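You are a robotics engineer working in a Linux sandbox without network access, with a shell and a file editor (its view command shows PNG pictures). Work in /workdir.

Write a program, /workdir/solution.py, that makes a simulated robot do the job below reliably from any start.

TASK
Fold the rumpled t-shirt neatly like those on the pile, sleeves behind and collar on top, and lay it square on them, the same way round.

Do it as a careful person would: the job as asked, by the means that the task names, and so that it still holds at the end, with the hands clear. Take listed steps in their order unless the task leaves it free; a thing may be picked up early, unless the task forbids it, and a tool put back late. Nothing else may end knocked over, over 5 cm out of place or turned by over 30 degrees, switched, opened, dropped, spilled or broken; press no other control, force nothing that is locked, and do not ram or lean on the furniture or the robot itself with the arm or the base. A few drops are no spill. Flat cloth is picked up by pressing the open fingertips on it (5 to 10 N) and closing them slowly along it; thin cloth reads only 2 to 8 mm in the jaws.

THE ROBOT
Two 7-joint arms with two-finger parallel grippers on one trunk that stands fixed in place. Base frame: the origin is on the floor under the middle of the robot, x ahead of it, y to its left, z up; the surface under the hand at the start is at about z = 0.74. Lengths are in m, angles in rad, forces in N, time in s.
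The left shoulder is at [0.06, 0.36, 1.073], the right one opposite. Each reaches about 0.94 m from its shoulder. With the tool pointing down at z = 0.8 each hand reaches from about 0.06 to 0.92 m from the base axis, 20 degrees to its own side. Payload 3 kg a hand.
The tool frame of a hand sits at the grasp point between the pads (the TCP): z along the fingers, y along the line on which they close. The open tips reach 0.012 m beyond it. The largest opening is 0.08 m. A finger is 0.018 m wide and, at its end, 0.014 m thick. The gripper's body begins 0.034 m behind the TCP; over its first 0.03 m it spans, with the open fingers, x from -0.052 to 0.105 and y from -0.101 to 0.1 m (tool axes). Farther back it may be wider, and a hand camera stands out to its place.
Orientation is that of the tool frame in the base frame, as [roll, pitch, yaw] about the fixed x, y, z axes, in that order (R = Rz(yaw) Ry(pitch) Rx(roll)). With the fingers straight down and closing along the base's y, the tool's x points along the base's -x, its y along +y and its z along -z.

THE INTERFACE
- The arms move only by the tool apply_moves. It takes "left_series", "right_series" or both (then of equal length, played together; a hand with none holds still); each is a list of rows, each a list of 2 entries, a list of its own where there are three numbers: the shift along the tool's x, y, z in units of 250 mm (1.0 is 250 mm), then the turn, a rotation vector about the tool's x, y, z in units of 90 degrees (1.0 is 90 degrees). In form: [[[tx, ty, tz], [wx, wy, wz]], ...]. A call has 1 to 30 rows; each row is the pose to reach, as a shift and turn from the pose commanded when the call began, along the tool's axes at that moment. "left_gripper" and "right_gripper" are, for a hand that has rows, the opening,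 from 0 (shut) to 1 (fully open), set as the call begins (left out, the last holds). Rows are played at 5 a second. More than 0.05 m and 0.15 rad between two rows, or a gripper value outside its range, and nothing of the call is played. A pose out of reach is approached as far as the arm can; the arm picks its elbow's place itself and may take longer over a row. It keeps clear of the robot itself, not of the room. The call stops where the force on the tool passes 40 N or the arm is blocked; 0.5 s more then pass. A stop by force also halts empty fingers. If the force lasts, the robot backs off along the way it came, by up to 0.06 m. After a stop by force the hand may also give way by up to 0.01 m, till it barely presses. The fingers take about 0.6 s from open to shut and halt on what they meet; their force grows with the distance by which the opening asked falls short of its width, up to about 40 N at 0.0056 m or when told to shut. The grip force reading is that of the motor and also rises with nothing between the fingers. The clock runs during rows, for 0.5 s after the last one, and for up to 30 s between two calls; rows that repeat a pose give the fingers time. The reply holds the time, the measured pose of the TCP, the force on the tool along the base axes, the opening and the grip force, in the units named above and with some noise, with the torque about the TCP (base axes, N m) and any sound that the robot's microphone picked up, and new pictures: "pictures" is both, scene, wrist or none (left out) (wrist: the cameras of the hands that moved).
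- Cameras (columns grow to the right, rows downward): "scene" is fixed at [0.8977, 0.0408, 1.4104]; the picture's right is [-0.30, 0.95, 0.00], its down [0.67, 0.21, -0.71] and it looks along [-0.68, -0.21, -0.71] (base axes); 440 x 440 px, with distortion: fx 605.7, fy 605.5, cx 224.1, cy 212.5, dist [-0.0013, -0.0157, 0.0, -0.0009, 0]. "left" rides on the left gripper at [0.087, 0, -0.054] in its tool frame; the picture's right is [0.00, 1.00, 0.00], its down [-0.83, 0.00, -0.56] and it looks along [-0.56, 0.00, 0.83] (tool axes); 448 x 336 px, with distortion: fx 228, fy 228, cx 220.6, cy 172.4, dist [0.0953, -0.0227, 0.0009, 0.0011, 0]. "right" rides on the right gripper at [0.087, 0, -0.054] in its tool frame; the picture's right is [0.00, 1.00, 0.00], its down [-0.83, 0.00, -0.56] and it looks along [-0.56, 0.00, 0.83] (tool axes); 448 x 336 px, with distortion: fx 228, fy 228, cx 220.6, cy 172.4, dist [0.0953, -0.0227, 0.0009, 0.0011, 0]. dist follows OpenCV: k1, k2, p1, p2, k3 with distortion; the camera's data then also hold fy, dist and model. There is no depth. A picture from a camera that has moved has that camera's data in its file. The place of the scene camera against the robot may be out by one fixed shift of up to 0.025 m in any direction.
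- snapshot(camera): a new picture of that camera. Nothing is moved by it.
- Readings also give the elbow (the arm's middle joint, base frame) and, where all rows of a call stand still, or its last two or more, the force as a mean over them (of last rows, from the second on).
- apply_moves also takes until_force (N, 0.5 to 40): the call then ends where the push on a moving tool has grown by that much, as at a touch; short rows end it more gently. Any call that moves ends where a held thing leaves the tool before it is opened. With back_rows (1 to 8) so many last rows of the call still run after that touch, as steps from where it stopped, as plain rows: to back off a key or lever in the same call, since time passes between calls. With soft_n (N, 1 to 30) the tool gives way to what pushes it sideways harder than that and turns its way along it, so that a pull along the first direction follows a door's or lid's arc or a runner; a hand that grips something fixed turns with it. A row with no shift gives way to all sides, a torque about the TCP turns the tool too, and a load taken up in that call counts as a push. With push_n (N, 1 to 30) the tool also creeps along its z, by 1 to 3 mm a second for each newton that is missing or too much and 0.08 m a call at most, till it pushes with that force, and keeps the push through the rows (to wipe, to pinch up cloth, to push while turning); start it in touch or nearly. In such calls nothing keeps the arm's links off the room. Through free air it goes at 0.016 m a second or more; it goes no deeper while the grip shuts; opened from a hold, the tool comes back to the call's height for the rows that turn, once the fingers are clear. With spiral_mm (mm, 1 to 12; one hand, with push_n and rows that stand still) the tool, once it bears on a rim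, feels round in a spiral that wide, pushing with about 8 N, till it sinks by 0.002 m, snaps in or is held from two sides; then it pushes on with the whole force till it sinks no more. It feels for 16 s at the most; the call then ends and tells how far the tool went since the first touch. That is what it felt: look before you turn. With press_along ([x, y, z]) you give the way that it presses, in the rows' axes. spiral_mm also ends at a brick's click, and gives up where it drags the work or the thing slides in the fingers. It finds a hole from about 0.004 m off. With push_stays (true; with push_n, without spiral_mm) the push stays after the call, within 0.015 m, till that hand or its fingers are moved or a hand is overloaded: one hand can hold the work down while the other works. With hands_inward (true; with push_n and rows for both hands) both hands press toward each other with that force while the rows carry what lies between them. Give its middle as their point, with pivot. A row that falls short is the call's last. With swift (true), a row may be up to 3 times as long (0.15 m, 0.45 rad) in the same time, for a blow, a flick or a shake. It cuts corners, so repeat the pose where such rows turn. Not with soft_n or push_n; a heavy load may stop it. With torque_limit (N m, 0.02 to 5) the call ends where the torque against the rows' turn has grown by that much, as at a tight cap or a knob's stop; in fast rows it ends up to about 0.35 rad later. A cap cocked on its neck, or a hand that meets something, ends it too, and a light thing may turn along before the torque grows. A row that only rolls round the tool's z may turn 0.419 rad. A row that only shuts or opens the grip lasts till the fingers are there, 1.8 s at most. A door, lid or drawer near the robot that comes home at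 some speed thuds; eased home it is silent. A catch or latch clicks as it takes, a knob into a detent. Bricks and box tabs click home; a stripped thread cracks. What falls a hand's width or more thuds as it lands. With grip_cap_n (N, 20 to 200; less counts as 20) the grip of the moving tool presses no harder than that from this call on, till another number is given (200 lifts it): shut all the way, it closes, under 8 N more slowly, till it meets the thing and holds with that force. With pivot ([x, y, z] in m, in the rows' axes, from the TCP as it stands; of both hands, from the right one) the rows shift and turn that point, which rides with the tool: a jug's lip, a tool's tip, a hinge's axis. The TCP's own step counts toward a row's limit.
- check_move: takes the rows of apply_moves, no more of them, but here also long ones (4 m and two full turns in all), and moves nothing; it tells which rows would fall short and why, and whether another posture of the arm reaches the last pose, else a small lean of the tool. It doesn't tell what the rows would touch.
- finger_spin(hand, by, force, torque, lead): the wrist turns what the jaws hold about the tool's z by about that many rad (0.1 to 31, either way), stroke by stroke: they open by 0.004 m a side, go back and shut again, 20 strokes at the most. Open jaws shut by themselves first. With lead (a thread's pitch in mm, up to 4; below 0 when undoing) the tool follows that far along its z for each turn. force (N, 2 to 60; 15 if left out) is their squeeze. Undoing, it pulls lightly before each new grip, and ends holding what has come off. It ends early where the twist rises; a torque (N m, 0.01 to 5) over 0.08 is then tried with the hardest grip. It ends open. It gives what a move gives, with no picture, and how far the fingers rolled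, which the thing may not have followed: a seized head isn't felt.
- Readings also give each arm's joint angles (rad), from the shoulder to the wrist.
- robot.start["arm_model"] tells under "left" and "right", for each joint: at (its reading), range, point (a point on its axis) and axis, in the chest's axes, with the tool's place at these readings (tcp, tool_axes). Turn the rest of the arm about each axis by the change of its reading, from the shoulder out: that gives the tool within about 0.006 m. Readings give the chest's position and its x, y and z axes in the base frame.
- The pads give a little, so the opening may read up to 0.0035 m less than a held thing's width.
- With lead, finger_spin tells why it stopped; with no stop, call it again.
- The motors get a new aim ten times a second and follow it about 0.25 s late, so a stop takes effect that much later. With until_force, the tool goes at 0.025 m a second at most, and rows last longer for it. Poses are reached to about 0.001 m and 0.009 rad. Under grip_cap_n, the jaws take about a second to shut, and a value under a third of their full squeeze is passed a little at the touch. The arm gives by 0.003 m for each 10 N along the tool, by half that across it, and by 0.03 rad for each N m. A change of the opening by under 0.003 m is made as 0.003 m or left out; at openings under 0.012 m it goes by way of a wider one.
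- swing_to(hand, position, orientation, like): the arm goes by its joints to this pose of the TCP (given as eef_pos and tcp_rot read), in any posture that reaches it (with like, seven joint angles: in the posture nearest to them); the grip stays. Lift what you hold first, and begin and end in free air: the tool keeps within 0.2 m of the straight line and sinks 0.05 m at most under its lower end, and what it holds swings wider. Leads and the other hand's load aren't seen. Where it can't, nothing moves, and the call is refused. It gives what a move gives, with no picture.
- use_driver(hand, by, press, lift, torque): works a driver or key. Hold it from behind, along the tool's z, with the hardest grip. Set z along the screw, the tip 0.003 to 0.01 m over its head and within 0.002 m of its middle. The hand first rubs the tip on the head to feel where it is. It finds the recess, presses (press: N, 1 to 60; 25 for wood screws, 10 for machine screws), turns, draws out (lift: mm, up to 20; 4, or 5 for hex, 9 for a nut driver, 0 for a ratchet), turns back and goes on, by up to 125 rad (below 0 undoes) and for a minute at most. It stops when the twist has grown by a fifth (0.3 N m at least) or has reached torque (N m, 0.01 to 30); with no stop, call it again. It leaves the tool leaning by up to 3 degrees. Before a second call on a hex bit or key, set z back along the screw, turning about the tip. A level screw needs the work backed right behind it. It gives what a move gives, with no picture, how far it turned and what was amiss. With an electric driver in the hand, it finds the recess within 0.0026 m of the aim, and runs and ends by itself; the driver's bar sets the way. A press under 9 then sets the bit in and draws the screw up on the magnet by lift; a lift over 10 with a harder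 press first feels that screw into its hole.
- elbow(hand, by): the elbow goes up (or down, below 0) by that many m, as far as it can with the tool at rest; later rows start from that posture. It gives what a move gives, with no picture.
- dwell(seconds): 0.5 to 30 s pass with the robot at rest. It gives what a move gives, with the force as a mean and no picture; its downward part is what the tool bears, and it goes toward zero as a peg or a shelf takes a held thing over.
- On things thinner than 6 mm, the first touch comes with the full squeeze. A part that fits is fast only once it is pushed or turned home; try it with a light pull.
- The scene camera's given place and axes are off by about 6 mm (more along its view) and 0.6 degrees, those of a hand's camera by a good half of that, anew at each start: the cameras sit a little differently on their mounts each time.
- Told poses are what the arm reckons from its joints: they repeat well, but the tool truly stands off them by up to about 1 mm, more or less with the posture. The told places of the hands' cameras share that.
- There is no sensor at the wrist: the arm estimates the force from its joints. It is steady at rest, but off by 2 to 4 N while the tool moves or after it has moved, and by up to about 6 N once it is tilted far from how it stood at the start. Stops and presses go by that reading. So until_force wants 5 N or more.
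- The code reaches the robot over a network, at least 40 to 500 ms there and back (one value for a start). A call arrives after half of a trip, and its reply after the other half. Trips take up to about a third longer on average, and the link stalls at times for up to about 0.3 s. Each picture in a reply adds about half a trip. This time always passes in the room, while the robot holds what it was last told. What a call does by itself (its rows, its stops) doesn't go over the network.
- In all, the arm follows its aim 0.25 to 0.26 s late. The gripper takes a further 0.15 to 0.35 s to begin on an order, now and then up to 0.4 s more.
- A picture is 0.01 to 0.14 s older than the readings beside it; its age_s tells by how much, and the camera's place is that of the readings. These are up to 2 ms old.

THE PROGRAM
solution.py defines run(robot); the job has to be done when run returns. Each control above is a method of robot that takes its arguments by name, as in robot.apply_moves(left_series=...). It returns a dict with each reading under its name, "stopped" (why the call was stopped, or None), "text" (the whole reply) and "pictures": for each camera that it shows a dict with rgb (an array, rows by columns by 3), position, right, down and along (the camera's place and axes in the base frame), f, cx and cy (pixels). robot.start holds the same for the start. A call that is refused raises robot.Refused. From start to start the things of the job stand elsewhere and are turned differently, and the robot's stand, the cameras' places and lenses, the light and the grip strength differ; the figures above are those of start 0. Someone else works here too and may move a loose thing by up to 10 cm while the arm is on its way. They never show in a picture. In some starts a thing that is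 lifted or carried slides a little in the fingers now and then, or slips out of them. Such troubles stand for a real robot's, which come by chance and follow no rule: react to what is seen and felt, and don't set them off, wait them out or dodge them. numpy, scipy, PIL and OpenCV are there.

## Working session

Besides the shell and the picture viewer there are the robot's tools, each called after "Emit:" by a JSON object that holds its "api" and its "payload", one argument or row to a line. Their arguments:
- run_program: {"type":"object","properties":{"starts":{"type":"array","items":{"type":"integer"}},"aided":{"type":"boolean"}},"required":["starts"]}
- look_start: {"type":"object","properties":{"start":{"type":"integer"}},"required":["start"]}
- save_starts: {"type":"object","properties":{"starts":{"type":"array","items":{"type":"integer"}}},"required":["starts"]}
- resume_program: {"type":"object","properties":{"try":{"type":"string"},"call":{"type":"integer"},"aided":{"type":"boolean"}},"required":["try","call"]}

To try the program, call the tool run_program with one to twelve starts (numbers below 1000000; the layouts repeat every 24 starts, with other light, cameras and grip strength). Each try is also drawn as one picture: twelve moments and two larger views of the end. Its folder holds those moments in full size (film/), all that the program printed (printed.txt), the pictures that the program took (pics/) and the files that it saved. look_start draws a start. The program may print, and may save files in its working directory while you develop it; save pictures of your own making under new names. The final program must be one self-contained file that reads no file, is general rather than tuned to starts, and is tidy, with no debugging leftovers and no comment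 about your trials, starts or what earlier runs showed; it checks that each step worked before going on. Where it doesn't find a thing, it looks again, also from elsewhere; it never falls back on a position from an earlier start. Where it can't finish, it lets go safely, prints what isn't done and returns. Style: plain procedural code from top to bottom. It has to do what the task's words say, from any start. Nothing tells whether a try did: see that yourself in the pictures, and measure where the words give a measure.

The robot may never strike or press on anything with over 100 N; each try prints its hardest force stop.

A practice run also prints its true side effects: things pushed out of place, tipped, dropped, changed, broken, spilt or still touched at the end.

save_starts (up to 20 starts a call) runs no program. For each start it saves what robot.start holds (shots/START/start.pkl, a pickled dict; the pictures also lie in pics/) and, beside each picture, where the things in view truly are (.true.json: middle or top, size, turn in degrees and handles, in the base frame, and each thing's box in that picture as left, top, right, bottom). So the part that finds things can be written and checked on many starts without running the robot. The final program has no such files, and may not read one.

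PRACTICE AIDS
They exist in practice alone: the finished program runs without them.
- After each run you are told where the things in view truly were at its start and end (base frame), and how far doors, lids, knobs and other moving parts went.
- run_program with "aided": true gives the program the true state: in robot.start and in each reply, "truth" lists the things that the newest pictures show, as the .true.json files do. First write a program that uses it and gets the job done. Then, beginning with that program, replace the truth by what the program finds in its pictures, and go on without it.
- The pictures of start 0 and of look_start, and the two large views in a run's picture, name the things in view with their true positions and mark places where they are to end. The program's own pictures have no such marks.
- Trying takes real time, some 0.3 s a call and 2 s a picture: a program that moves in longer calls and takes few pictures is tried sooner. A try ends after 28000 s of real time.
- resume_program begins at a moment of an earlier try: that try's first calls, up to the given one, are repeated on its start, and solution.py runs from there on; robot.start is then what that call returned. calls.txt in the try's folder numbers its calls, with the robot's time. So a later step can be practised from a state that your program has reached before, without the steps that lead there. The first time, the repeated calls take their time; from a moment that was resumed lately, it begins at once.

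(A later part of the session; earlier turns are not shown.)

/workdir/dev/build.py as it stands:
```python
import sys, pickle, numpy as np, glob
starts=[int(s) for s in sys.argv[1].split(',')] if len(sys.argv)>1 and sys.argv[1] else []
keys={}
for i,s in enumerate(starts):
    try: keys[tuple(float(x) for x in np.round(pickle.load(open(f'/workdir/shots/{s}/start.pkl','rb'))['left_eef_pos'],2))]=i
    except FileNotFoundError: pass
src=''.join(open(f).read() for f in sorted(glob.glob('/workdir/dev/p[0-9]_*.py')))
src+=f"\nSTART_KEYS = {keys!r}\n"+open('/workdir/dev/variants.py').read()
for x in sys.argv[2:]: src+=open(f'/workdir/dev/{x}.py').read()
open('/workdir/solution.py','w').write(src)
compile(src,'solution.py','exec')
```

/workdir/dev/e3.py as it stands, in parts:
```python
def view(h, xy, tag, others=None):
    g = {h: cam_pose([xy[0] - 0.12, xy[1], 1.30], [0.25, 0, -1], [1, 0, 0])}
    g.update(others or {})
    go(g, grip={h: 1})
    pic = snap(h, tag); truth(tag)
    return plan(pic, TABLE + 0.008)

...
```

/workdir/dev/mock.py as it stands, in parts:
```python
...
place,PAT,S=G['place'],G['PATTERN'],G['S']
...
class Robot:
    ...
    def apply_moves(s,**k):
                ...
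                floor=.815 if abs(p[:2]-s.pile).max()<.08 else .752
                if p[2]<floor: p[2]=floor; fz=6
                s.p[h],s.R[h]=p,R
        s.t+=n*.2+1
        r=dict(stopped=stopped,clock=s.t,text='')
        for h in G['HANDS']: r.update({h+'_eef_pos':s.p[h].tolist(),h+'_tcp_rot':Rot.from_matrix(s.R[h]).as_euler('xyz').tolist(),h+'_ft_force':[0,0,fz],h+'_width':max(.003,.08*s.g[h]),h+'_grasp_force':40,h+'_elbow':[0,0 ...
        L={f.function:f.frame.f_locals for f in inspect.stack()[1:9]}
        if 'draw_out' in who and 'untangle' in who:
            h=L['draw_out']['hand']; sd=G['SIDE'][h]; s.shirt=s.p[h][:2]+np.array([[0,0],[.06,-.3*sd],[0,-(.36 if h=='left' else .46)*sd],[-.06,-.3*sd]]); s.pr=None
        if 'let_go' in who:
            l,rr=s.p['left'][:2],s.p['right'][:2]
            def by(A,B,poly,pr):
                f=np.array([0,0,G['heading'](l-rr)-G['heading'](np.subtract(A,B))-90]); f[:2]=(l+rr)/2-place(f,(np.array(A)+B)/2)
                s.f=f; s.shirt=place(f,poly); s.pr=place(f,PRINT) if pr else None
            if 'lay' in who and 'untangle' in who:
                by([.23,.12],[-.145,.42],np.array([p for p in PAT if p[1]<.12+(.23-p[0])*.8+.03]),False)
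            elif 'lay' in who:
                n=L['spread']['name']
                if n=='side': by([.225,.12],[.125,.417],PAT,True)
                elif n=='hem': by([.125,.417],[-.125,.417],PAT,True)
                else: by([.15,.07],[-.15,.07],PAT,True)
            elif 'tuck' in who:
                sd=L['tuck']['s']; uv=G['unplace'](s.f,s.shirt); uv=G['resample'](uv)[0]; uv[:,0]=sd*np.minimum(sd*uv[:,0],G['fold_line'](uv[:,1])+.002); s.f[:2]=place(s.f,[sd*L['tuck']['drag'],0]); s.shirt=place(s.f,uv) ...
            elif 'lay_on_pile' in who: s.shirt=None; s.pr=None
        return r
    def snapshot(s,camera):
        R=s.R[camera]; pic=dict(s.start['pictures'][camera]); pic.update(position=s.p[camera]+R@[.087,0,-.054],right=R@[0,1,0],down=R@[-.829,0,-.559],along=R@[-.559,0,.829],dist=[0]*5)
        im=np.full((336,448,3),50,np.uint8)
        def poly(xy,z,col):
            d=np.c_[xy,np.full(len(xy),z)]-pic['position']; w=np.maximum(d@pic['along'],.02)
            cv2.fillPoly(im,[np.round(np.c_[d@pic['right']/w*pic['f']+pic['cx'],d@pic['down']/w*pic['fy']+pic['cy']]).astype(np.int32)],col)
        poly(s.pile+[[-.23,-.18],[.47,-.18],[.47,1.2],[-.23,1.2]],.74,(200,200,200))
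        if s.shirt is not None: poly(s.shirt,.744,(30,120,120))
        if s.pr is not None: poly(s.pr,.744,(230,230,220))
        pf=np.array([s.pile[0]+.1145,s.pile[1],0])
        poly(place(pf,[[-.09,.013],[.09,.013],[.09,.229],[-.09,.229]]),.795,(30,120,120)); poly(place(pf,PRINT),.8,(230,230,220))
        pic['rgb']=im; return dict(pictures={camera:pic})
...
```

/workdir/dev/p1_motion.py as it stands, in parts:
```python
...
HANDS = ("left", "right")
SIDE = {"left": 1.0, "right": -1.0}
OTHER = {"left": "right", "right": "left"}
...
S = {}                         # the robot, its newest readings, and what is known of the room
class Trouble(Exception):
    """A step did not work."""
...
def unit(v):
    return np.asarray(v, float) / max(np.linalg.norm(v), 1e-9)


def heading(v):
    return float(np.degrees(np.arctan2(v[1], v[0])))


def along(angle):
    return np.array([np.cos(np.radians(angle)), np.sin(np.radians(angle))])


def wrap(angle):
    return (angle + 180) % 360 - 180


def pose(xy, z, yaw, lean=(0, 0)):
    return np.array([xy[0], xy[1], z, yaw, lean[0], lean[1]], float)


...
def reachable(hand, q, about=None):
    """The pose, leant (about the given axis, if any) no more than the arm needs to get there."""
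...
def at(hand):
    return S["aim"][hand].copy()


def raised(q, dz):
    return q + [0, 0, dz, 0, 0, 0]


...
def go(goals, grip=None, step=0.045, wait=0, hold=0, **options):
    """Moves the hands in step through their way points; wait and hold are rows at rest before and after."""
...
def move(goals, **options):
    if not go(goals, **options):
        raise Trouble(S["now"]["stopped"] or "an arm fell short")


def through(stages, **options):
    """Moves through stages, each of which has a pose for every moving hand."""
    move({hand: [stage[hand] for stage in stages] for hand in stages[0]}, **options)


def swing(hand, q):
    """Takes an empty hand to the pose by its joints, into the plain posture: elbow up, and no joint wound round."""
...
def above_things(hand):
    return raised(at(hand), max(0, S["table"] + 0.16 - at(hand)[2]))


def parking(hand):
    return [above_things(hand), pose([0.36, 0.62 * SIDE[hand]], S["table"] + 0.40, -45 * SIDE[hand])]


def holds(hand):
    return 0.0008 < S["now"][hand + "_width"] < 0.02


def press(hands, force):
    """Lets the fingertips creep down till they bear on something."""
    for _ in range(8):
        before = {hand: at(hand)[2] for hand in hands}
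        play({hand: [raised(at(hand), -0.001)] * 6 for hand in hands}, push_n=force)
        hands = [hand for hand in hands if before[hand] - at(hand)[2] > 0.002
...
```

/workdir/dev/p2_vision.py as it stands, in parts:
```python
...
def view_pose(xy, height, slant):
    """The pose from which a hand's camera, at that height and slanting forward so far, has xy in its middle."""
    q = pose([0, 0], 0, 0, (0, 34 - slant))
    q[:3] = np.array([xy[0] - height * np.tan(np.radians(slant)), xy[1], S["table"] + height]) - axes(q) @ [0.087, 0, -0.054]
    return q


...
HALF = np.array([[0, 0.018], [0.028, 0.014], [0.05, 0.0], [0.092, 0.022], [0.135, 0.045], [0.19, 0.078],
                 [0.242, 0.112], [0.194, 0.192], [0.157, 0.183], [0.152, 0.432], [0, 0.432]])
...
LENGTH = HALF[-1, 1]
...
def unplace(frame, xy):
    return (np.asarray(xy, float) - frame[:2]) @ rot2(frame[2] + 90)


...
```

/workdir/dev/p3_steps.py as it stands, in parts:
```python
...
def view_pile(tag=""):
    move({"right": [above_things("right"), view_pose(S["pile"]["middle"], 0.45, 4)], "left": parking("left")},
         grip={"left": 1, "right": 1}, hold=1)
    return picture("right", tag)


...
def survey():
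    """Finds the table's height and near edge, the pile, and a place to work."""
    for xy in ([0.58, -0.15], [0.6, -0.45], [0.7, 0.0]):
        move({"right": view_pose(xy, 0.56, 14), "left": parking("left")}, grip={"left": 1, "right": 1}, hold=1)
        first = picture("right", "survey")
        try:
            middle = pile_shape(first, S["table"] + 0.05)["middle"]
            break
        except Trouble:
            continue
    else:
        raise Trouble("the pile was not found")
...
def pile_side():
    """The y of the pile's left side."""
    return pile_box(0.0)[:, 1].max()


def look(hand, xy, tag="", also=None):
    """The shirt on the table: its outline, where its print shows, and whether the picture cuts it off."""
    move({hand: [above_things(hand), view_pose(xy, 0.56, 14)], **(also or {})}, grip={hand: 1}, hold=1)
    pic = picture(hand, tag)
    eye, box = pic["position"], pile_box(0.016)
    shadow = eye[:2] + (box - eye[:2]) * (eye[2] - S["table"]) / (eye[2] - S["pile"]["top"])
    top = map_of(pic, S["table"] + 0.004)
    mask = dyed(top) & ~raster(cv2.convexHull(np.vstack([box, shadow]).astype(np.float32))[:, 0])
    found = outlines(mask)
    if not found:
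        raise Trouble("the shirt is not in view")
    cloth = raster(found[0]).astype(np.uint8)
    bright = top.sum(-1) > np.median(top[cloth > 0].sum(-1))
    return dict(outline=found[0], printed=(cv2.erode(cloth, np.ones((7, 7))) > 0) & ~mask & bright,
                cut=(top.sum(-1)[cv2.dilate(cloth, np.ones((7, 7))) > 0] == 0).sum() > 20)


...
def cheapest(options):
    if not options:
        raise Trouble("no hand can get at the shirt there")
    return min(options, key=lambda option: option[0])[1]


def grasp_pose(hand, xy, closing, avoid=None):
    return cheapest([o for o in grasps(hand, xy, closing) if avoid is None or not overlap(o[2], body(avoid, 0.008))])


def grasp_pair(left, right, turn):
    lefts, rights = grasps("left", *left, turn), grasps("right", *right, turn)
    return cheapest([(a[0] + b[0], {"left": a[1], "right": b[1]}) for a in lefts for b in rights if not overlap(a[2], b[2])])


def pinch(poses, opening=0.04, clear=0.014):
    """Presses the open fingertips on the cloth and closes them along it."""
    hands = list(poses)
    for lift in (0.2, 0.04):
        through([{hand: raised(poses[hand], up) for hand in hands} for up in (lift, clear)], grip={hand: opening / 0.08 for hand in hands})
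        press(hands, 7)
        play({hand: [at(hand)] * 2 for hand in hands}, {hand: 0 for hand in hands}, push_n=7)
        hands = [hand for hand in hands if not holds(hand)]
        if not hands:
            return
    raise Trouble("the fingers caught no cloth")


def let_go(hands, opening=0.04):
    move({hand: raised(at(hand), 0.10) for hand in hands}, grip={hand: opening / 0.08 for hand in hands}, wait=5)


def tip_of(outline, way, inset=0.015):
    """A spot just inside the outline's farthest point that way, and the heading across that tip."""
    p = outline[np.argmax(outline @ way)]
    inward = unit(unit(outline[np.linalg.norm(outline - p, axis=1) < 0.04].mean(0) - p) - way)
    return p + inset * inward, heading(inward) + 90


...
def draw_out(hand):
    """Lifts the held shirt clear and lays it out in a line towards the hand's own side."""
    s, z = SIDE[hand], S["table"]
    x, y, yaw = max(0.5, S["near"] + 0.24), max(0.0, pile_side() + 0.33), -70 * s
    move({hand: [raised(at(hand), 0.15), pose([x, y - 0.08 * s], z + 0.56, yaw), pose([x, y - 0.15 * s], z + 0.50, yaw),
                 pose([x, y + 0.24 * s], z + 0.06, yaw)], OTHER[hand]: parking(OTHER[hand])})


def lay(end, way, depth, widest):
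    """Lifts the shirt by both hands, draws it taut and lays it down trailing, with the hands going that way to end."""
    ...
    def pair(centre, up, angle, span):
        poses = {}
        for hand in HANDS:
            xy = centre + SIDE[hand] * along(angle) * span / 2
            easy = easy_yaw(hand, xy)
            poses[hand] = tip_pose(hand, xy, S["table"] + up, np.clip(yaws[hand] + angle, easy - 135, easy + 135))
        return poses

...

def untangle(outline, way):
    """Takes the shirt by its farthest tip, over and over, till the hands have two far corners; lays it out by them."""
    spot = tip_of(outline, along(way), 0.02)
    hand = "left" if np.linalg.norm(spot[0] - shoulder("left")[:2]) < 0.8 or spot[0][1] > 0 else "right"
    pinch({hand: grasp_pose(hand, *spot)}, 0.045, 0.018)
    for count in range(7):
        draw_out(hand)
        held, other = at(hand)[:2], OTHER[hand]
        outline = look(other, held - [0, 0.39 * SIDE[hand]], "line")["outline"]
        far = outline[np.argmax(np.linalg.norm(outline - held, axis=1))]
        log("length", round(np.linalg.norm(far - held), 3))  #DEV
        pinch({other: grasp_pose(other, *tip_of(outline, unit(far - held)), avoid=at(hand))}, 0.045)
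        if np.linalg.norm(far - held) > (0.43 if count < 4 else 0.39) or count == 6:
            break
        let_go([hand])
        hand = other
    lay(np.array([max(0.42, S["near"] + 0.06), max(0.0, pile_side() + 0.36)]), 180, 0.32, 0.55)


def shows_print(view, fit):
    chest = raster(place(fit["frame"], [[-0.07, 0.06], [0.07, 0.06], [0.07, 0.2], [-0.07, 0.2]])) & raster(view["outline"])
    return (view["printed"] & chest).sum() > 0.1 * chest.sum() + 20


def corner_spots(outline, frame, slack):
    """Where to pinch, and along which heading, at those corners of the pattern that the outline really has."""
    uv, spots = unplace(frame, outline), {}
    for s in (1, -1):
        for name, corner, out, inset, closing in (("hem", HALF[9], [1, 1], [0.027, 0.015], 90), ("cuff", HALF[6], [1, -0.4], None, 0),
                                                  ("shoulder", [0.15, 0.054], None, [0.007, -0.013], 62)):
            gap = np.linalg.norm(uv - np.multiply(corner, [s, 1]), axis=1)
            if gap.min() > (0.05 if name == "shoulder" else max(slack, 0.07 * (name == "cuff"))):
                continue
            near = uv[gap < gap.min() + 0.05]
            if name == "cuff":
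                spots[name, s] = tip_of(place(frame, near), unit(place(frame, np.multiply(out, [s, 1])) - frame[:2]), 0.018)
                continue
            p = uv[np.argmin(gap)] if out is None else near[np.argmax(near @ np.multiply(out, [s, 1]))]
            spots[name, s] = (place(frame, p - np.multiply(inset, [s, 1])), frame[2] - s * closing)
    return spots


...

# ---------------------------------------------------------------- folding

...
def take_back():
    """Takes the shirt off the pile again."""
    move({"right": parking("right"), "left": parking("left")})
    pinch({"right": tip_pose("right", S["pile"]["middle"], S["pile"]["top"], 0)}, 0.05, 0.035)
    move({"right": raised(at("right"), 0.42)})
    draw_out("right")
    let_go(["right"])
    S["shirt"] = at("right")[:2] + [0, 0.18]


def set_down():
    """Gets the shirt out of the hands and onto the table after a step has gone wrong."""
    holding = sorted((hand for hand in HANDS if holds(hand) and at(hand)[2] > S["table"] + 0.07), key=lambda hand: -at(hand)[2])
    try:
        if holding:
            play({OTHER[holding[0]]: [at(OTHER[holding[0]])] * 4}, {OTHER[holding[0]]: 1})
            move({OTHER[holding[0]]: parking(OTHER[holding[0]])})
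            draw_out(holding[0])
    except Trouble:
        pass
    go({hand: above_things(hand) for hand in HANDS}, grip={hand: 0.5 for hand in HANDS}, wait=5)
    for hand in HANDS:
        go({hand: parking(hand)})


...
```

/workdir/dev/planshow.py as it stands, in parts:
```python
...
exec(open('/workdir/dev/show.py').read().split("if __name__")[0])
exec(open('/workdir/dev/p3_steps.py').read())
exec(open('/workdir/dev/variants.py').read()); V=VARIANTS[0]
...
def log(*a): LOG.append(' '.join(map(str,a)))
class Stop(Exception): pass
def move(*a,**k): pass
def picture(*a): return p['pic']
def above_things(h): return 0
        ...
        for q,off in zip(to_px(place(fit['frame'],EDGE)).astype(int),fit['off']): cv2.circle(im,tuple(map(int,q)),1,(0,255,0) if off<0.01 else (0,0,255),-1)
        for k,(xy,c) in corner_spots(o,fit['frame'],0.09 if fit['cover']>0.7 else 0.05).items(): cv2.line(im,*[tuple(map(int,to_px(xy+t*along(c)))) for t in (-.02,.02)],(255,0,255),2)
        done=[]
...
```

View /workdir/tmp/m.png

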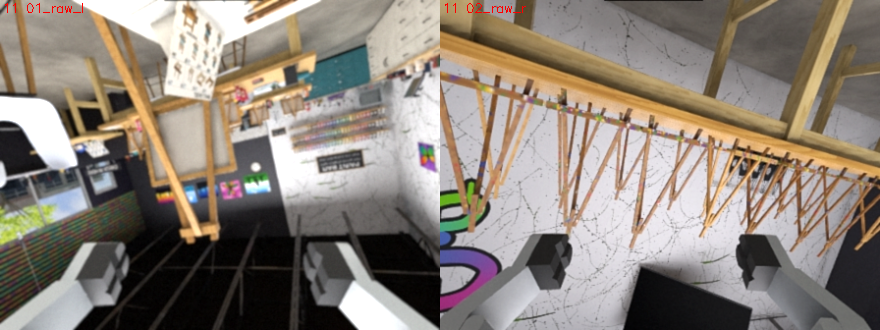

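```bash
cd /workdir && python3 - <<'E'
p='dev/p1_motion.py'; s=open(p).read()
a=s.index('def parking('); b=s.index('def holds(')
s=s[:a]+'''def parking(hand):
    y = 0.42 + (S["bench"][1] if hand == "left" and "bench" in S else 0.0)
    return pose([0.36, y * SIDE[hand]], S["table"] + 0.40, -45 * SIDE[hand])


def travel(goals):
    """Takes empty hands up, opens them and brings them to those poses."""
    if not go({hand: [above_things(hand), q] for hand, q in goals.items()}, grip={hand: 1 for hand in goals}, hold=1):
        for hand, q in goals.items():
            swing(hand, reachable(hand, q))


'''+s[b:]
open(p,'w').write(s)

p='dev/p3_steps.py'; s=open(p).read()
s=s.replace('''    move({"right": [above_things("right"), view_pose(S["pile"]["middle"], 0.45, 4)], "left": parking("left")},
         grip={"left": 1, "right": 1}, hold=1)
''','''    travel({"left": parking("left"), "right": view_pose(S["pile"]["middle"], 0.45, 4)})
''')
s=s.replace('''move({"right": view_pose(xy, 0.56, 14), "left": parking("left")}, grip={"left": 1, "right": 1}, hold=1)''','''travel({"left": parking("left"), "right": view_pose(xy, 0.56, 14)})''')
s=s.replace('''move({hand: [above_things(hand), view_pose(xy, 0.56, 14)], **(also or {})}, grip={hand: 1}, hold=1)''','''travel({**(also or {}), hand: view_pose(xy, 0.56, 14)})''')
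s=s.replace('''    hands = list(poses)
    for lift in (0.2, 0.04):
        through([{hand: raised(poses[hand], up) for hand in hands} for up in (lift, clear)], grip={hand: opening / 0.08 for hand in hands})
''','''    hands = sorted(poses, key=lambda hand: SIDE[hand] * at(hand)[1])
    for hand in hands:
        swing(hand, reachable(hand, raised(poses[hand], 0.2)))
    for _ in range(2):
        through([{hand: raised(poses[hand], up) for hand in hands} for up in (0.05, clear)], grip={hand: opening / 0.08 for hand in hands})
''')
s=s.replace('''pose([x, y + 0.24 * s], z + 0.06, yaw)], OTHER[hand]: parking(OTHER[hand])})''','''pose([x, y + 0.24 * s], z + 0.06, yaw)], OTHER[hand]: [above_things(OTHER[hand]), parking(OTHER[hand])]})''')
a=s.index('def untangle('); b=s.index('def shows_print(')
s=s[:a]+'''def untangle(hand, grasp):
    """Takes the shirt by its farthest tip, hand over hand, till the hands have two far corners; lays it out by them."""
    pinch({hand: grasp}, 0.045, 0.018)
    for count in range(7):
        draw_out(hand)
        held, other = at(hand)[:2], OTHER[hand]
        outline = look(other, held - [0, 0.39 * SIDE[hand]], "line")["outline"]
        far = outline[np.argmax(np.linalg.norm(outline - held, axis=1))]
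        log("length", round(np.linalg.norm(far - held), 3))  #DEV
        pinch({other: grasp_pose(other, *tip_of(outline, unit(far - held)), avoid=at(hand))}, 0.045)
        if np.linalg.norm(far - held) > (0.425 if count < 4 else 0.39) or count == 6:
            break
        let_go([hand])
        hand = other
    lay(np.array([max(0.42, S["near"] + 0.06), max(0.0, pile_side() + 0.36)]), 180, 0.32, 0.55)


'''+s[b:]
a=s.index('def corner_spots('); b=s.index('# ---------------------------------------------------------------- folding')
s=s[:a]+'''def corner_spots(outline, fit, face_up):
    """Where to pinch, and along which heading, at those corners that the outline shows; by name and by whose side it is."""
    frame, spots = fit["frame"], {}
    if fit["score"] < 0.27 or fit["cover"] < 0.44:
        return spots
    for hand in HANDS:
        s = SIDE[hand] * (1 if face_up else -1)
        uv = unplace(frame, outline) * [s, 1]
        gap = np.linalg.norm(uv - HALF[9], axis=1)
        if gap.min() < (0.09 if fit["cover"] > 0.7 else 0.06):
            near = uv[gap < gap.min() + 0.05]
            spots["hem", hand] = place(frame, (near[np.argmax(near.sum(1))] - [0.027, 0.015]) * [s, 1]), frame[2] - s * 90
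        gap = np.linalg.norm(uv - [0.15, 0.054], axis=1)
        if gap.min() < 0.05:
            spots["shoulders", hand] = place(frame, (uv[np.argmin(gap)] - [0.007, -0.013]) * [s, 1]), frame[2] - s * 62
    return spots


def spread(view, fit, face_up, done):
    """One step towards a shirt that lies flat and face up with its collar away; done lists the earlier steps."""
    outline, spots = view["outline"], corner_spots(view["outline"], fit, face_up)
    lays = {"shoulders": (place(S["bench"], [0, 0.07]), 0, 0.40, 0.31), "hem": (place(S["bench"], [0, LENGTH - 0.015]), 180, 0.42, 0.26)}
    stuck = len(done) > 5 and "untangle" not in done[-5:] and "fold" not in done[-5:]
    for name in sorted(lays, key=lambda name: name in done[-1:]) if face_up and not stuck else ():
        left, right = spots.get((name, "left")), spots.get((name, "right"))
        if not left or not right or np.linalg.norm(left[0] - right[0]) < 0.2 or abs(wrap(heading(left[0] - right[0]) - 90)) > 75:
            continue
        poses = grasp_pair(left, right, wrap(90 - heading(left[0] - right[0])))
        if poses:
            done.append(name)
            log("==", name)  #DEV
            pinch(poses)
            return lay(*lays[name])
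    count = done.count("untangle")
    done.append("untangle")
    log("== untangle")  #DEV
    starts = [(hand, tip_of(outline, unit(spots["hem", hand][0] - outline.mean(0)))) for hand in HANDS if ("hem", hand) in spots]
    starts += [(hand, tip_of(outline, along(73 + 135 * count), 0.02)) for hand in (HANDS if count % 2 else HANDS[::-1])]
    for hand, spot in starts:
        grasp = grasp_pose(hand, *spot)
        if grasp is not None:
            return untangle(hand, grasp)
    raise Trouble("no hand can get at the shirt")


'''+s[b:]
s=s.replace('''    if not options:
        raise Trouble("no hand can get at the shirt there")
    return min(options, key=lambda option: option[0])[1]
''','''    return min(options, key=lambda option: option[0])[1] if options else None
''')
s=s.replace('''        pinch({other: grasp_pose(other, *tip_of(outline, unit(far - held)), avoid=at(hand))}, 0.045)
''','''        grasp = grasp_pose(other, *tip_of(outline, unit(far - held)), avoid=at(hand))
        if grasp is None:
            raise Trouble("the other hand cannot get at the shirt")
        pinch({other: grasp}, 0.045)
''')
s=s.replace('''    move({"right": parking("right"), "left": parking("left")})
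    pinch''','''    pinch''')
s=s.replace('''            move({OTHER[holding[0]]: parking(OTHER[holding[0]])})
''','''            travel({OTHER[holding[0]]: parking(OTHER[holding[0]])})
''')
s=s.replace('''    go({hand: above_things(hand) for hand in HANDS}, grip={hand: 0.5 for hand in HANDS}, wait=5)
    for hand in HANDS:
        go({hand: parking(hand)})
''','''    go({hand: above_things(hand) for hand in HANDS}, grip={hand: 0.5 for hand in HANDS}, wait=5)
''')
s=s.replace('''    for hand in HANDS:
        go({hand: parking(hand)}, grip={hand: 1})
''','''    for hand in HANDS:
        go({hand: [above_things(hand), parking(hand)]}, grip={hand: 1})
''')
open(p,'w').write(s)

p='dev/mock.py'; s=open(p).read()
s=s.replace("    def snapshot(s,camera):",'''    def swing_to(s,hand,position,orientation,like):
        s.p[hand]=np.array(position); s.R[hand]=Rot.from_euler('xyz',orientation).as_matrix(); s.t+=2.5
        return s.apply_moves(**{hand+'_series':[[[0,0,0],[0,0,0]]]})
    def snapshot(s,camera):''')
s=s.replace("(.36 if h=='left' else .46)","(.36 if h=='right' else .46)")
s=s.replace("by([.23,.12],[-.145,.42],np.array([p for p in PAT if p[1]<.12+(.23-p[0])*.8+.03]),False)","by([.145,.42],[-.23,.12],np.array([p for p in PAT if p[1]<.12+(.23+p[0])*.8+.03]),True)")
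open(p,'w').write(s)
p='dev/planshow.py'; s=open(p).read()
s=s.replace("corner_spots(o,fit['frame'],0.09 if fit['cover']>0.7 else 0.05)","corner_spots(o,fit,up)").replace("def move(*a,**k): pass","def move(*a,**k): pass\ndef travel(*a): pass")
open(p,'w').write(s)
E
cat > dev/variants.py <<'E'
VARIANTS = [dict(line=[0.078, 0.074], drag1=0.02, drag2=0.008, mid=0.045, limit=400, shots=1), dict(line=[0.072, 0.072], drag1=0.02, drag2=0.008, mid=0.045, limit=400, shots=1)]
E
grep -n "stuck\|def grasp_pair" -A3 dev/p3_steps.py | head -30; python3 dev/build.py "0,1,3,4,5,6,11,13,14,17,18,20" && python3 dev/mock.py 0,1,4,6,11,17,18 && python3 dev/planshow.py 018 0:03,18:03+16,14:12+13,4:06+07,6:08+10,3:07 5 200
```

```text
152:def grasp_pair(left, right, turn):
153-    lefts, rights = grasps("left", *left, turn), grasps("right", *right, turn)
154-    return cheapest([(a[0] + b[0], {"left": a[1], "right": b[1]}) for a in lefts for b in rights if not overlap(a[2], b[2])])
155-
--
274:    stuck = len(done) > 5 and "untangle" not in done[-5:] and "fold" not in done[-5:]
275:    for name in sorted(lays, key=lambda name: name in done[-1:]) if face_up and not stuck else ():
276-        left, right = spots.get((name, "left")), spots.get((name, "right"))
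277-        if not left or not right or np.linalg.norm(left[0] - right[0]) < 0.2 or abs(wrap(heading(left[0] - right[0]) - 90)) > 75:
278-            continue
The shirt lies folded on the pile.
0 t 215 ['== untangle', 'span 0.542 back 0.37', '== shoulders', 'span 0.302 back 0.45', '== fold', 'first 0.012']
The shirt lies folded on the pile.
1 t 215 ['== untangle', 'span 0.542 back 0.37', '== shoulders', 'span 0.302 back 0.45', '== fold', 'first 0.06']
The shirt lies folded on the pile.
4 t 215 ['== untangle', 'span 0.542 back 0.37', '== shoulders', 'span 0.302 back 0.45', '== fold', 'first 0.012']
The shirt lies folded on the pile.
6 t 216 ['== untangle', 'span 0.542 back 0.37', '== shoulders', 'span 0.302 back 0.45', '== fold', 'first 0.012']
The shirt lies folded on the pile.
11 t 219 ['== untangle', 'span 0.542 back 0.37', '== shoulders', 'span 0.302 back 0.45', '== fold', 'first 0.012']
The shirt lies folded on the pile.
17 t 216 ['== untangle', 'span 0.542 back 0.37', '== shoulders', 'span 0.302 back 0.45', '== fold', 'first 0.012']
The shirt lies folded on the pile.
18 t 215 ['== untangle', 'span 0.542 back 0.37', '== shoulders', 'span 0.302 back 0.45', '== fold', 'first 0.048']
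```

View /workdir/tmp/m.png

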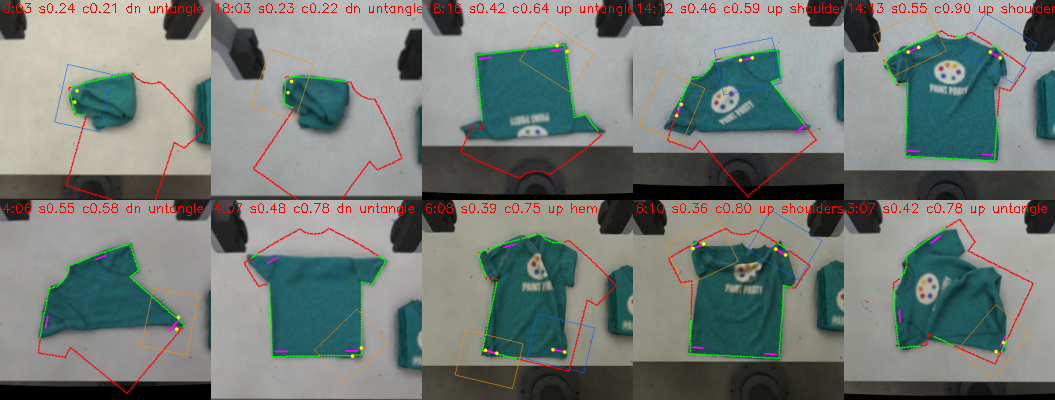

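Emit:
{"api": "run_program", "payload": {
  "starts": [0,1,3,4,5,6,11,13,14,17,18,20],
  "aided": true
}}

```text
start 0: the program ran to its end; ended at 434 s after 173 calls; force stops 0; side effects: none; picture: runs/020_start0/film.png
truly, at the start (base frame, m): teal t-shirt middle [0.524, -0.056, 0.77], its own corners (two of the hem, then the upper outer ends) [[0.49, -0.042, 0.741], [0.503, 0.015, 0.742], [0.482, -0.021, 0.763], [0.558, -0.059, 0.741]], the middle of its top edge [0.561, 0.005, 0.742], 20% lying open; folded teal t-shirt middle [0.487, -0.442, 0.792], turned -90.0 degrees; folded teal t-shirt middle [0.5, -0.443, 0.771], turned -89.0 degrees; folded teal t-shirt middle [0.491, -0.44, 0.75], turned -91.0 degrees
truly, at the end (base frame, m): teal t-shirt middle [0.573, 0.014, 0.745], its own corners (two of the hem, then the upper outer ends) [[0.343, 0.171, 0.757], [0.354, -0.129, 0.748], [0.679, -0.158, 0.744], [0.646, 0.14, 0.745]], the middle of its top edge [0.759, 0.018, 0.742], 85% lying open; folded teal t-shirt middle [0.487, -0.442, 0.792], turned -90.0 degrees; folded teal t-shirt middle [0.5, -0.443, 0.771], turned -89.0 degrees; folded teal t-shirt middle [0.491, -0.44, 0.75], turned -91.0 degrees
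Trying again: an arm fell short
Trying again: the other hand cannot get at the shirt
Trying again: an arm fell short
Not done: the shirt does not lie neatly folded on the pile.

start 1: the program ran to its end; ended at 420 s after 157 calls; force stops 0; side effects: none; picture: runs/020_start1/film.png
truly, at the start (base frame, m): teal t-shirt middle [0.63, 0.047, 0.77], its own corners (two of the hem, then the upper outer ends) [[0.593, 0.047, 0.741], [0.585, 0.105, 0.742], [0.578, 0.064, 0.763], [0.662, 0.057, 0.741]], the middle of its top edge [0.642, 0.118, 0.743], 21% lying open; folded teal t-shirt middle [0.587, -0.442, 0.792], turned -90.0 degrees; folded teal t-shirt middle [0.6, -0.443, 0.771], turned -89.0 degrees; folded teal t-shirt middle [0.591, -0.44, 0.75], turned -91.0 degrees
truly, at the end (base frame, m): teal t-shirt middle [0.614, -0.014, 0.744], its own corners (two of the hem, then the upper outer ends) [[0.393, 0.153, 0.742], [0.385, -0.137, 0.742], [0.697, -0.166, 0.741], [0.715, 0.158, 0.741]], the middle of its top edge [0.808, -0.038, 0.742], 90% lying open; folded teal t-shirt middle [0.587, -0.442, 0.792], turned -90.0 degrees; folded teal t-shirt middle [0.6, -0.443, 0.771], turned -89.0 degrees
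Trying again: an arm fell short
Not done: the shirt does not lie neatly folded on the pile.

start 3: the program ran to its end; ended at 421 s after 139 calls; force stops 1, the hardest at 40 N; side effects: none; picture: runs/020_start3/film.png
truly, at the start (base frame, m): teal t-shirt middle [0.593, 0.082, 0.77], its own corners (two of the hem, then the upper outer ends) [[0.561, 0.1, 0.741], [0.581, 0.155, 0.742], [0.556, 0.122, 0.763], [0.626, 0.075, 0.741]], the middle of its top edge [0.638, 0.138, 0.743], 21% lying open; folded teal t-shirt middle [0.487, -0.342, 0.792], turned -90.0 degrees; folded teal t-shirt middle [0.5, -0.343, 0.771], turned -89.0 degrees; folded teal t-shirt middle [0.491, -0.34, 0.75], turned -91.0 degrees
truly, at the end (base frame, m): teal t-shirt middle [0.579, 0.026, 0.745], its own corners (two of the hem, then the upper outer ends) [[0.345, 0.186, 0.748], [0.359, -0.131, 0.751], [0.672, -0.188, 0.741], [0.674, 0.207, 0.741]], the middle of its top edge [0.767, 0.026, 0.745], 91% lying open; folded teal t-shirt middle [0.487, -0.342, 0.792], turned -90.0 degrees; folded teal t-shirt middle [0.5, -0.343, 0.771], turned -89.0 degrees; folded teal t-shirt middle [0.491, -0.34, 0.75], turned -91.0 degrees
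Trying again: stopped in row 6 (left hand): the arm was blocked (arm near the other arm); the commanded pose is now the measured one
Trying again: an arm fell short
Not done: the shirt does not lie neatly folded on the pile.

start 4: the program ran to its end; ended at 431 s after 169 calls; force stops 0; side effects: none; picture: runs/020_start4/film.png
truly, at the start (base frame, m): teal t-shirt middle [0.529, 0.201, 0.77], its own corners (two of the hem, then the upper outer ends) [[0.492, 0.204, 0.741], [0.487, 0.262, 0.742], [0.478, 0.221, 0.763], [0.562, 0.21, 0.741]], the middle of its top edge [0.545, 0.271, 0.743], 21% lying open; folded teal t-shirt middle [0.437, -0.242, 0.792], turned -90.0 degrees; folded teal t-shirt middle [0.45, -0.243, 0.771], turned -89.0 degrees
truly, at the end (base frame, m): teal t-shirt middle [0.574, 0.131, 0.745], its own corners (two of the hem, then the upper outer ends) [[0.345, 0.253, 0.742], [0.353, -0.011, 0.742], [0.66, -0.003, 0.741], [0.67, 0.266, 0.741]], the middle of its top edge [0.776, 0.14, 0.742], 88% lying open; folded teal t-shirt middle [0.437, -0.242, 0.792], turned -90.0 degrees; folded teal t-shirt middle [0.45, -0.243, 0.771], turned -89.0 degrees; folded teal t-shirt middle [0.441, -0.24, 0.75], turned -91.0 degrees
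Trying again: stopped in row 6 (left hand): the arm was blocked (arm near the other arm); the commanded pose is now the measured one
Trying again: no hand can get at the shirt
Trying again: the sides did not fold straight
Not done: the shirt does not lie neatly folded on the pile.

start 5: the program ran to its end; ended at 436 s after 170 calls; force stops 2, the hardest at 40 N; side effects: none; picture: runs/020_start5/film.png
truly, at the start (base frame, m): teal t-shirt middle [0.623, 0.12, 0.77], its own corners (two of the hem, then the upper outer ends) [[0.588, 0.13, 0.741], [0.595, 0.189, 0.742], [0.578, 0.151, 0.763], [0.657, 0.121, 0.741]], the middle of its top edge [0.654, 0.185, 0.743], 21% lying open; folded teal t-shirt middle [0.537, -0.292, 0.792], turned -90.0 degrees; folded teal t-shirt middle [0.55, -0.293, 0.771], turned -89.0 degrees; folded teal t-shirt middle [0.541, -0.29, 0.75], turned -91.0 degrees
truly, at the end (base frame, m): teal t-shirt middle [0.488, 0.198, 0.747], its own corners (two of the hem, then the upper outer ends) [[0.681, 0.045, 0.742], [0.656, 0.353, 0.759], [0.437, 0.413, 0.746], [0.394, -0.043, 0.747]], the middle of its top edge [0.5, 0.174, 0.742], 66% lying open; folded teal t-shirt middle [0.537, -0.292, 0.792], turned -90.0 degrees; folded teal t-shirt middle [0.55, -0.293, 0.771], turned -89.0 degrees
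Trying again: stopped in row 7 (left hand): the arm was blocked (arm near the other arm); the commanded pose is now the measured one
Trying again: no hand can get at the shirt
Trying again: an arm fell short
Trying again: an arm fell short
Trying again: no hand can get at the shirt
Trying again: stopped in row 7 (left hand): the arm was blocked (arm near the other arm); the commanded pose is now the measured one
Not done: the shirt does not lie neatly folded on the pile.

start 6: the program ran to its end; ended at 424 s after 155 calls; force stops 4, the hardest at 40 N; side effects: none; picture: runs/020_start6/film.png
truly, at the start (base frame, m): teal t-shirt middle [0.577, 0.275, 0.77], its own corners (two of the hem, then the upper outer ends) [[0.548, 0.298, 0.741], [0.577, 0.349, 0.742], [0.546, 0.32, 0.763], [0.609, 0.264, 0.741]], the middle of its top edge [0.63, 0.324, 0.743], 21% lying open; folded teal t-shirt middle [0.537, -0.192, 0.792], turned -90.0 degrees; folded teal t-shirt middle [0.55, -0.193, 0.771], turned -89.0 degrees; folded teal t-shirt middle [0.541, -0.19, 0.75], turned -91.0 degrees
truly, at the end (base frame, m): teal t-shirt middle [0.484, 0.259, 0.745], its own corners (two of the hem, then the upper outer ends) [[0.393, 0.527, 0.747], [0.57, 0.304, 0.757], [0.415, -0.009, 0.766], [0.667, 0.394, 0.745]], the middle of its top edge [0.589, 0.142, 0.742], 61% lying open
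Trying again: the fingers caught no cloth
Not done: the shirt does not lie neatly folded on the pile.

start 11: the program ran to its end; ended at 387 s after 141 calls; force stops 2, the hardest at 40 N; side effects: none; picture: runs/020_start11/film.png
truly, at the start (base frame, m): teal t-shirt middle [0.544, 0.29, 0.77], its own corners (two of the hem, then the upper outer ends) [[0.511, 0.304, 0.741], [0.525, 0.361, 0.742], [0.503, 0.326, 0.763], [0.578, 0.286, 0.741]], the middle of its top edge [0.583, 0.35, 0.743], 21% lying open; folded teal t-shirt middle [0.437, -0.192, 0.792], turned -90.0 degrees; folded teal t-shirt middle [0.45, -0.193, 0.771], turned -89.0 degrees; folded teal t-shirt middle [0.441, -0.19, 0.75], turned -91.0 degrees
truly, at the end (base frame, m): teal t-shirt middle [0.427, -0.197, 0.82], its own corners (two of the hem, then the upper outer ends) [[0.488, -0.193, 0.806], [0.501, -0.243, 0.804], [0.499, -0.177, 0.812], [0.484, -0.231, 0.834]], the middle of its top edge [0.54, -0.204, 0.804], 26% lying open; folded teal t-shirt middle [0.437, -0.192, 0.792], turned -90.0 degrees; folded teal t-shirt middle [0.45, -0.193, 0.771], turned -89.0 degrees
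The shirt lies folded on the pile.

start 13: the program ran to its end; ended at 479 s after 176 calls; force stops 0; side effects: none; picture: runs/020_start13/film.png
truly, at the start (base frame, m): teal t-shirt middle [0.665, 0.102, 0.77], its own corners (two of the hem, then the upper outer ends) [[0.629, 0.102, 0.741], [0.619, 0.16, 0.742], [0.613, 0.119, 0.763], [0.698, 0.113, 0.741]], the middle of its top edge [0.676, 0.173, 0.743], 21% lying open; folded teal t-shirt middle [0.587, -0.342, 0.792], turned -90.0 degrees; folded teal t-shirt middle [0.6, -0.343, 0.771], turned -89.0 degrees; folded teal t-shirt middle [0.591, -0.34, 0.75], turned -91.0 degrees
truly, at the end (base frame, m): teal t-shirt middle [0.464, 0.052, 0.749], its own corners (two of the hem, then the upper outer ends) [[0.424, 0.327, 0.745], [0.612, 0.153, 0.746], [0.517, -0.12, 0.762], [0.587, 0.086, 0.743]], the middle of its top edge [0.436, -0.117, 0.748], 45% lying open; folded teal t-shirt middle [0.587, -0.342, 0.792], turned -90.0 degrees; folded teal t-shirt middle [0.6, -0.343, 0.771], turned -89.0 degrees
Trying again: an arm fell short
Trying again: no hand can get at the shirt
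Trying again: an arm fell short
Trying again: the first side did not fold straight
Trying again: stopped (right hand): the arm was blocked; the commanded pose is now the measured one
Trying again: an arm fell short
Trying again: an arm fell short
Not done: the shirt does not lie neatly folded on the pile.

start 14: the program ran to its end; ended at 408 s after 174 calls; force stops 7, the hardest at 40 N; side effects: none; picture: runs/020_start14/film.png
truly, at the start (base frame, m): teal t-shirt middle [0.565, 0.065, 0.77], its own corners (two of the hem, then the upper outer ends) [[0.529, 0.072, 0.741], [0.531, 0.131, 0.742], [0.517, 0.092, 0.763], [0.599, 0.069, 0.741]], the middle of its top edge [0.59, 0.132, 0.743], 21% lying open; folded teal t-shirt middle [0.537, -0.392, 0.792], turned -90.0 degrees; folded teal t-shirt middle [0.55, -0.393, 0.771], turned -89.0 degrees; folded teal t-shirt middle [0.541, -0.39, 0.75], turned -91.0 degrees
truly, at the end (base frame, m): teal t-shirt middle [0.464, 0.105, 0.748], its own corners (two of the hem, then the upper outer ends) [[0.405, -0.175, 0.748], [0.565, 0.028, 0.742], [0.429, 0.333, 0.748], [0.627, 0.03, 0.741]], the middle of its top edge [0.522, 0.258, 0.742], 50% lying open; folded teal t-shirt middle [0.537, -0.392, 0.792], turned -90.0 degrees; folded teal t-shirt middle [0.55, -0.393, 0.771], turned -89.0 degrees; folded teal t-shirt middle [0.541, -0.39, 0.75], turned -91.0 degrees
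Trying again: an arm fell short
Trying again: the other hand cannot get at the shirt
Trying again: an arm fell short
Trying again: stopped in row 1 (left hand): the force on the tool passed its limit at 40 N (the readings are from after the stop); the commanded pose is now the measured one
Trying again: the fingers caught no cloth
Trying again: an arm fell short
Not done: the shirt does not lie neatly folded on the pile.

start 17: the program ran to its end; ended at 422 s after 159 calls; force stops 0; side effects: none; picture: runs/020_start17/film.png
truly, at the start (base frame, m): teal t-shirt middle [0.469, -0.084, 0.77], its own corners (two of the hem, then the upper outer ends) [[0.441, -0.061, 0.741], [0.471, -0.01, 0.742], [0.44, -0.038, 0.763], [0.501, -0.097, 0.741]], the middle of its top edge [0.523, -0.037, 0.743], 21% lying open; folded teal t-shirt middle [0.437, -0.492, 0.792], turned -90.0 degrees; folded teal t-shirt middle [0.45, -0.493, 0.771], turned -89.0 degrees; folded teal t-shirt middle [0.441, -0.49, 0.75], turned -91.0 degrees
truly, at the end (base frame, m): teal t-shirt middle [0.485, 0.029, 0.746], its own corners (two of the hem, then the upper outer ends) [[0.417, 0.299, 0.744], [0.581, 0.066, 0.753], [0.399, -0.202, 0.746], [0.686, 0.11, 0.747]], the middle of its top edge [0.57, -0.12, 0.742], 60% lying open; folded teal t-shirt middle [0.437, -0.492, 0.792], turned -90.0 degrees; folded teal t-shirt middle [0.441, -0.49, 0.75], turned -91.0 degrees; notched back rail middle [0.36, 0.63, 0.753], turned 0.0 degrees
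Trying again: an arm fell short
Trying again: an arm fell short
Not done: the shirt does not lie neatly folded on the pile.

start 18: the program ran to its end; ended at 410 s after 163 calls; force stops 1, the hardest at 40 N; side effects: none; picture: runs/020_start18/film.png
truly, at the start (base frame, m): teal t-shirt middle [0.735, 0.032, 0.77], its own corners (two of the hem, then the upper outer ends) [[0.708, 0.056, 0.741], [0.739, 0.106, 0.742], [0.707, 0.079, 0.763], [0.767, 0.019, 0.741]], the middle of its top edge [0.791, 0.077, 0.743], 21% lying open; folded teal t-shirt middle [0.637, -0.392, 0.792], turned -90.0 degrees; folded teal t-shirt middle [0.65, -0.393, 0.771], turned -89.0 degrees; folded teal t-shirt middle [0.641, -0.39, 0.75], turned -91.0 degrees
truly, at the end (base frame, m): teal t-shirt middle [0.513, 0.016, 0.748], its own corners (two of the hem, then the upper outer ends) [[0.494, 0.29, 0.754], [0.659, 0.1, 0.749], [0.503, -0.201, 0.745], [0.668, 0.062, 0.741]], the middle of its top edge [0.507, -0.144, 0.748], 48% lying open
Trying again: an arm fell short
Not done: the shirt does not lie neatly folded on the pile.

start 20: the program ran to its end; ended at 414 s after 170 calls; force stops 0; side effects: none; picture: runs/020_start20/film.png
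truly, at the start (base frame, m): teal t-shirt middle [0.575, 0.059, 0.77], its own corners (two of the hem, then the upper outer ends) [[0.539, 0.055, 0.741], [0.523, 0.112, 0.742], [0.521, 0.071, 0.763], [0.606, 0.073, 0.741]], the middle of its top edge [0.579, 0.131, 0.743], 21% lying open; folded teal t-shirt middle [0.537, -0.392, 0.792], turned -90.0 degrees; folded teal t-shirt middle [0.55, -0.393, 0.771], turned -89.0 degrees; folded teal t-shirt middle [0.541, -0.39, 0.75], turned -91.0 degrees
truly, at the end (base frame, m): teal t-shirt middle [0.559, -0.118, 0.759], its own corners (two of the hem, then the upper outer ends) [[0.61, 0.098, 0.742], [0.585, 0.011, 0.749], [0.565, -0.192, 0.789], [0.549, 0.024, 0.761]], the middle of its top edge [0.591, -0.213, 0.764], 27% lying open; folded teal t-shirt middle [0.537, -0.392, 0.792], turned -90.0 degrees; folded teal t-shirt middle [0.55, -0.393, 0.771], turned -89.0 degrees; folded teal t-shirt middle [0.541, -0.39, 0.75], turned -91.0 degrees
Trying again: an arm fell short
Trying again: no hand can get at the shirt
Trying again: an arm fell short
Trying again: stopped in row 7 (left hand): the arm was blocked (arm near the other arm); the commanded pose is now the measured one
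Trying again: an arm fell short
Trying again: no hand can get at the shirt
Trying again: stopped in row 7 (left hand): the arm was blocked (arm near the other arm); the commanded pose is now the measured one
Trying again: no hand can get at the shirt
Trying again: an arm fell short
Not done: the shirt does not lie neatly folded on the pile.
```

```bash
cd /workdir && cat > dev/seq.sh <<'E'
for d in $(ls -d runs/$1_* | sort -t t -k3 -n); do echo "${d##*start}: $(grep '^==\|^TROUB\|^length\|^FATAL\|^Trace\|^REFUS' $d/log.txt | sed 's/== //; s/length //; s/TROUBLE \(.\{0,22\}\).*/T(\1)/; s/REFUSED.*/REFUSED/' | tr '\n' ' ') $(grep -c SHORT $d/log.txt)S"; done
E
bash dev/seq.sh 020; python3 dev/show.py 020 'laid' 8 135 "" 0.62,0.70
```

```text
0: untangle REFUSED T(an arm fell short) untangle 0.136 T(the other hand cannot ) untangle REFUSED T(an arm fell short) untangle 0.18 0.437 untangle 0.42 0.445 untangle 0.413 0.411 0.463 untangle 0.432 shoulders  2S
1: untangle T(an arm fell short) untangle 0.327 0.379 0.449 untangle 0.389 0.4 0.473 untangle 0.467 shoulders hem  2S
3: untangle T(stopped in row 6 (left) untangle 0.35 0.439 untangle REFUSED T(an arm fell short) untangle 0.375 0.465 untangle 0.387 0.422 0.475 shoulders  4S
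4: untangle T(stopped in row 6 (left) untangle T(no hand can get at the) untangle 0.28 0.441 untangle 0.436 shoulders fold T(the sides did not fold) untangle 0.394 0.406 0.431 shoulders hem  2S
5: untangle T(stopped in row 7 (left) untangle T(no hand can get at the) untangle REFUSED T(an arm fell short) untangle 0.401 0.429 untangle 0.429 untangle 0.373 0.382 0.43 untangle T(an arm fell short) untangle T(no hand can get at the) untangle T(stopped in row 7 (left) untangle 0.352 0.449  8S
6: untangle 0.365 0.464 untangle 0.391 0.453 untangle 0.359 0.448 untangle 0.401 0.465 untangle T(the fingers caught no ) untangle 0.426  4S
11: untangle 0.347 0.375 0.398 0.458 untangle 0.406 0.473 shoulders fold REFUSED  2S
13: untangle T(an arm fell short) untangle T(no hand can get at the) untangle REFUSED T(an arm fell short) untangle 0.314 0.434 shoulders fold T(the first side did not) untangle T(stopped (right hand): ) untangle REFUSED T(an arm fell short) untangle T(an arm fell short) untangle 0.412 0.455 untangle 0.402 0.448  8S
14: untangle REFUSED T(an arm fell short) untangle 0.138 T(the other hand cannot ) untangle T(an arm fell short) untangle 0.439 untangle 0.386 0.441 untangle T(stopped in row 1 (left) untangle T(the fingers caught no ) untangle 0.413 0.461 untangle T(an arm fell short) REFUSED untangle 0.443  13S
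17: untangle REFUSED T(an arm fell short) untangle 0.162 0.432 untangle T(an arm fell short) untangle 0.419 0.421 0.473 untangle 0.466 untangle 0.303 0.422 0.49  3S
18: untangle 0.352 0.364 0.433 untangle 0.417 0.479 shoulders hem fold REFUSED REFUSED T(an arm fell short) untangle 0.464 untangle 0.457  3S
20: untangle T(an arm fell short) untangle T(no hand can get at the) untangle REFUSED T(an arm fell short) untangle 0.296 0.339 0.399 0.421 0.232 0.228 0.432 untangle 0.475 untangle T(stopped in row 7 (left) untangle REFUSED T(an arm fell short) untangle T(no hand can get at the) untangle T(stopped in row 7 (left) untangle T(no hand can get at the) untangle REFUSED T(an arm fell short)  9S
```

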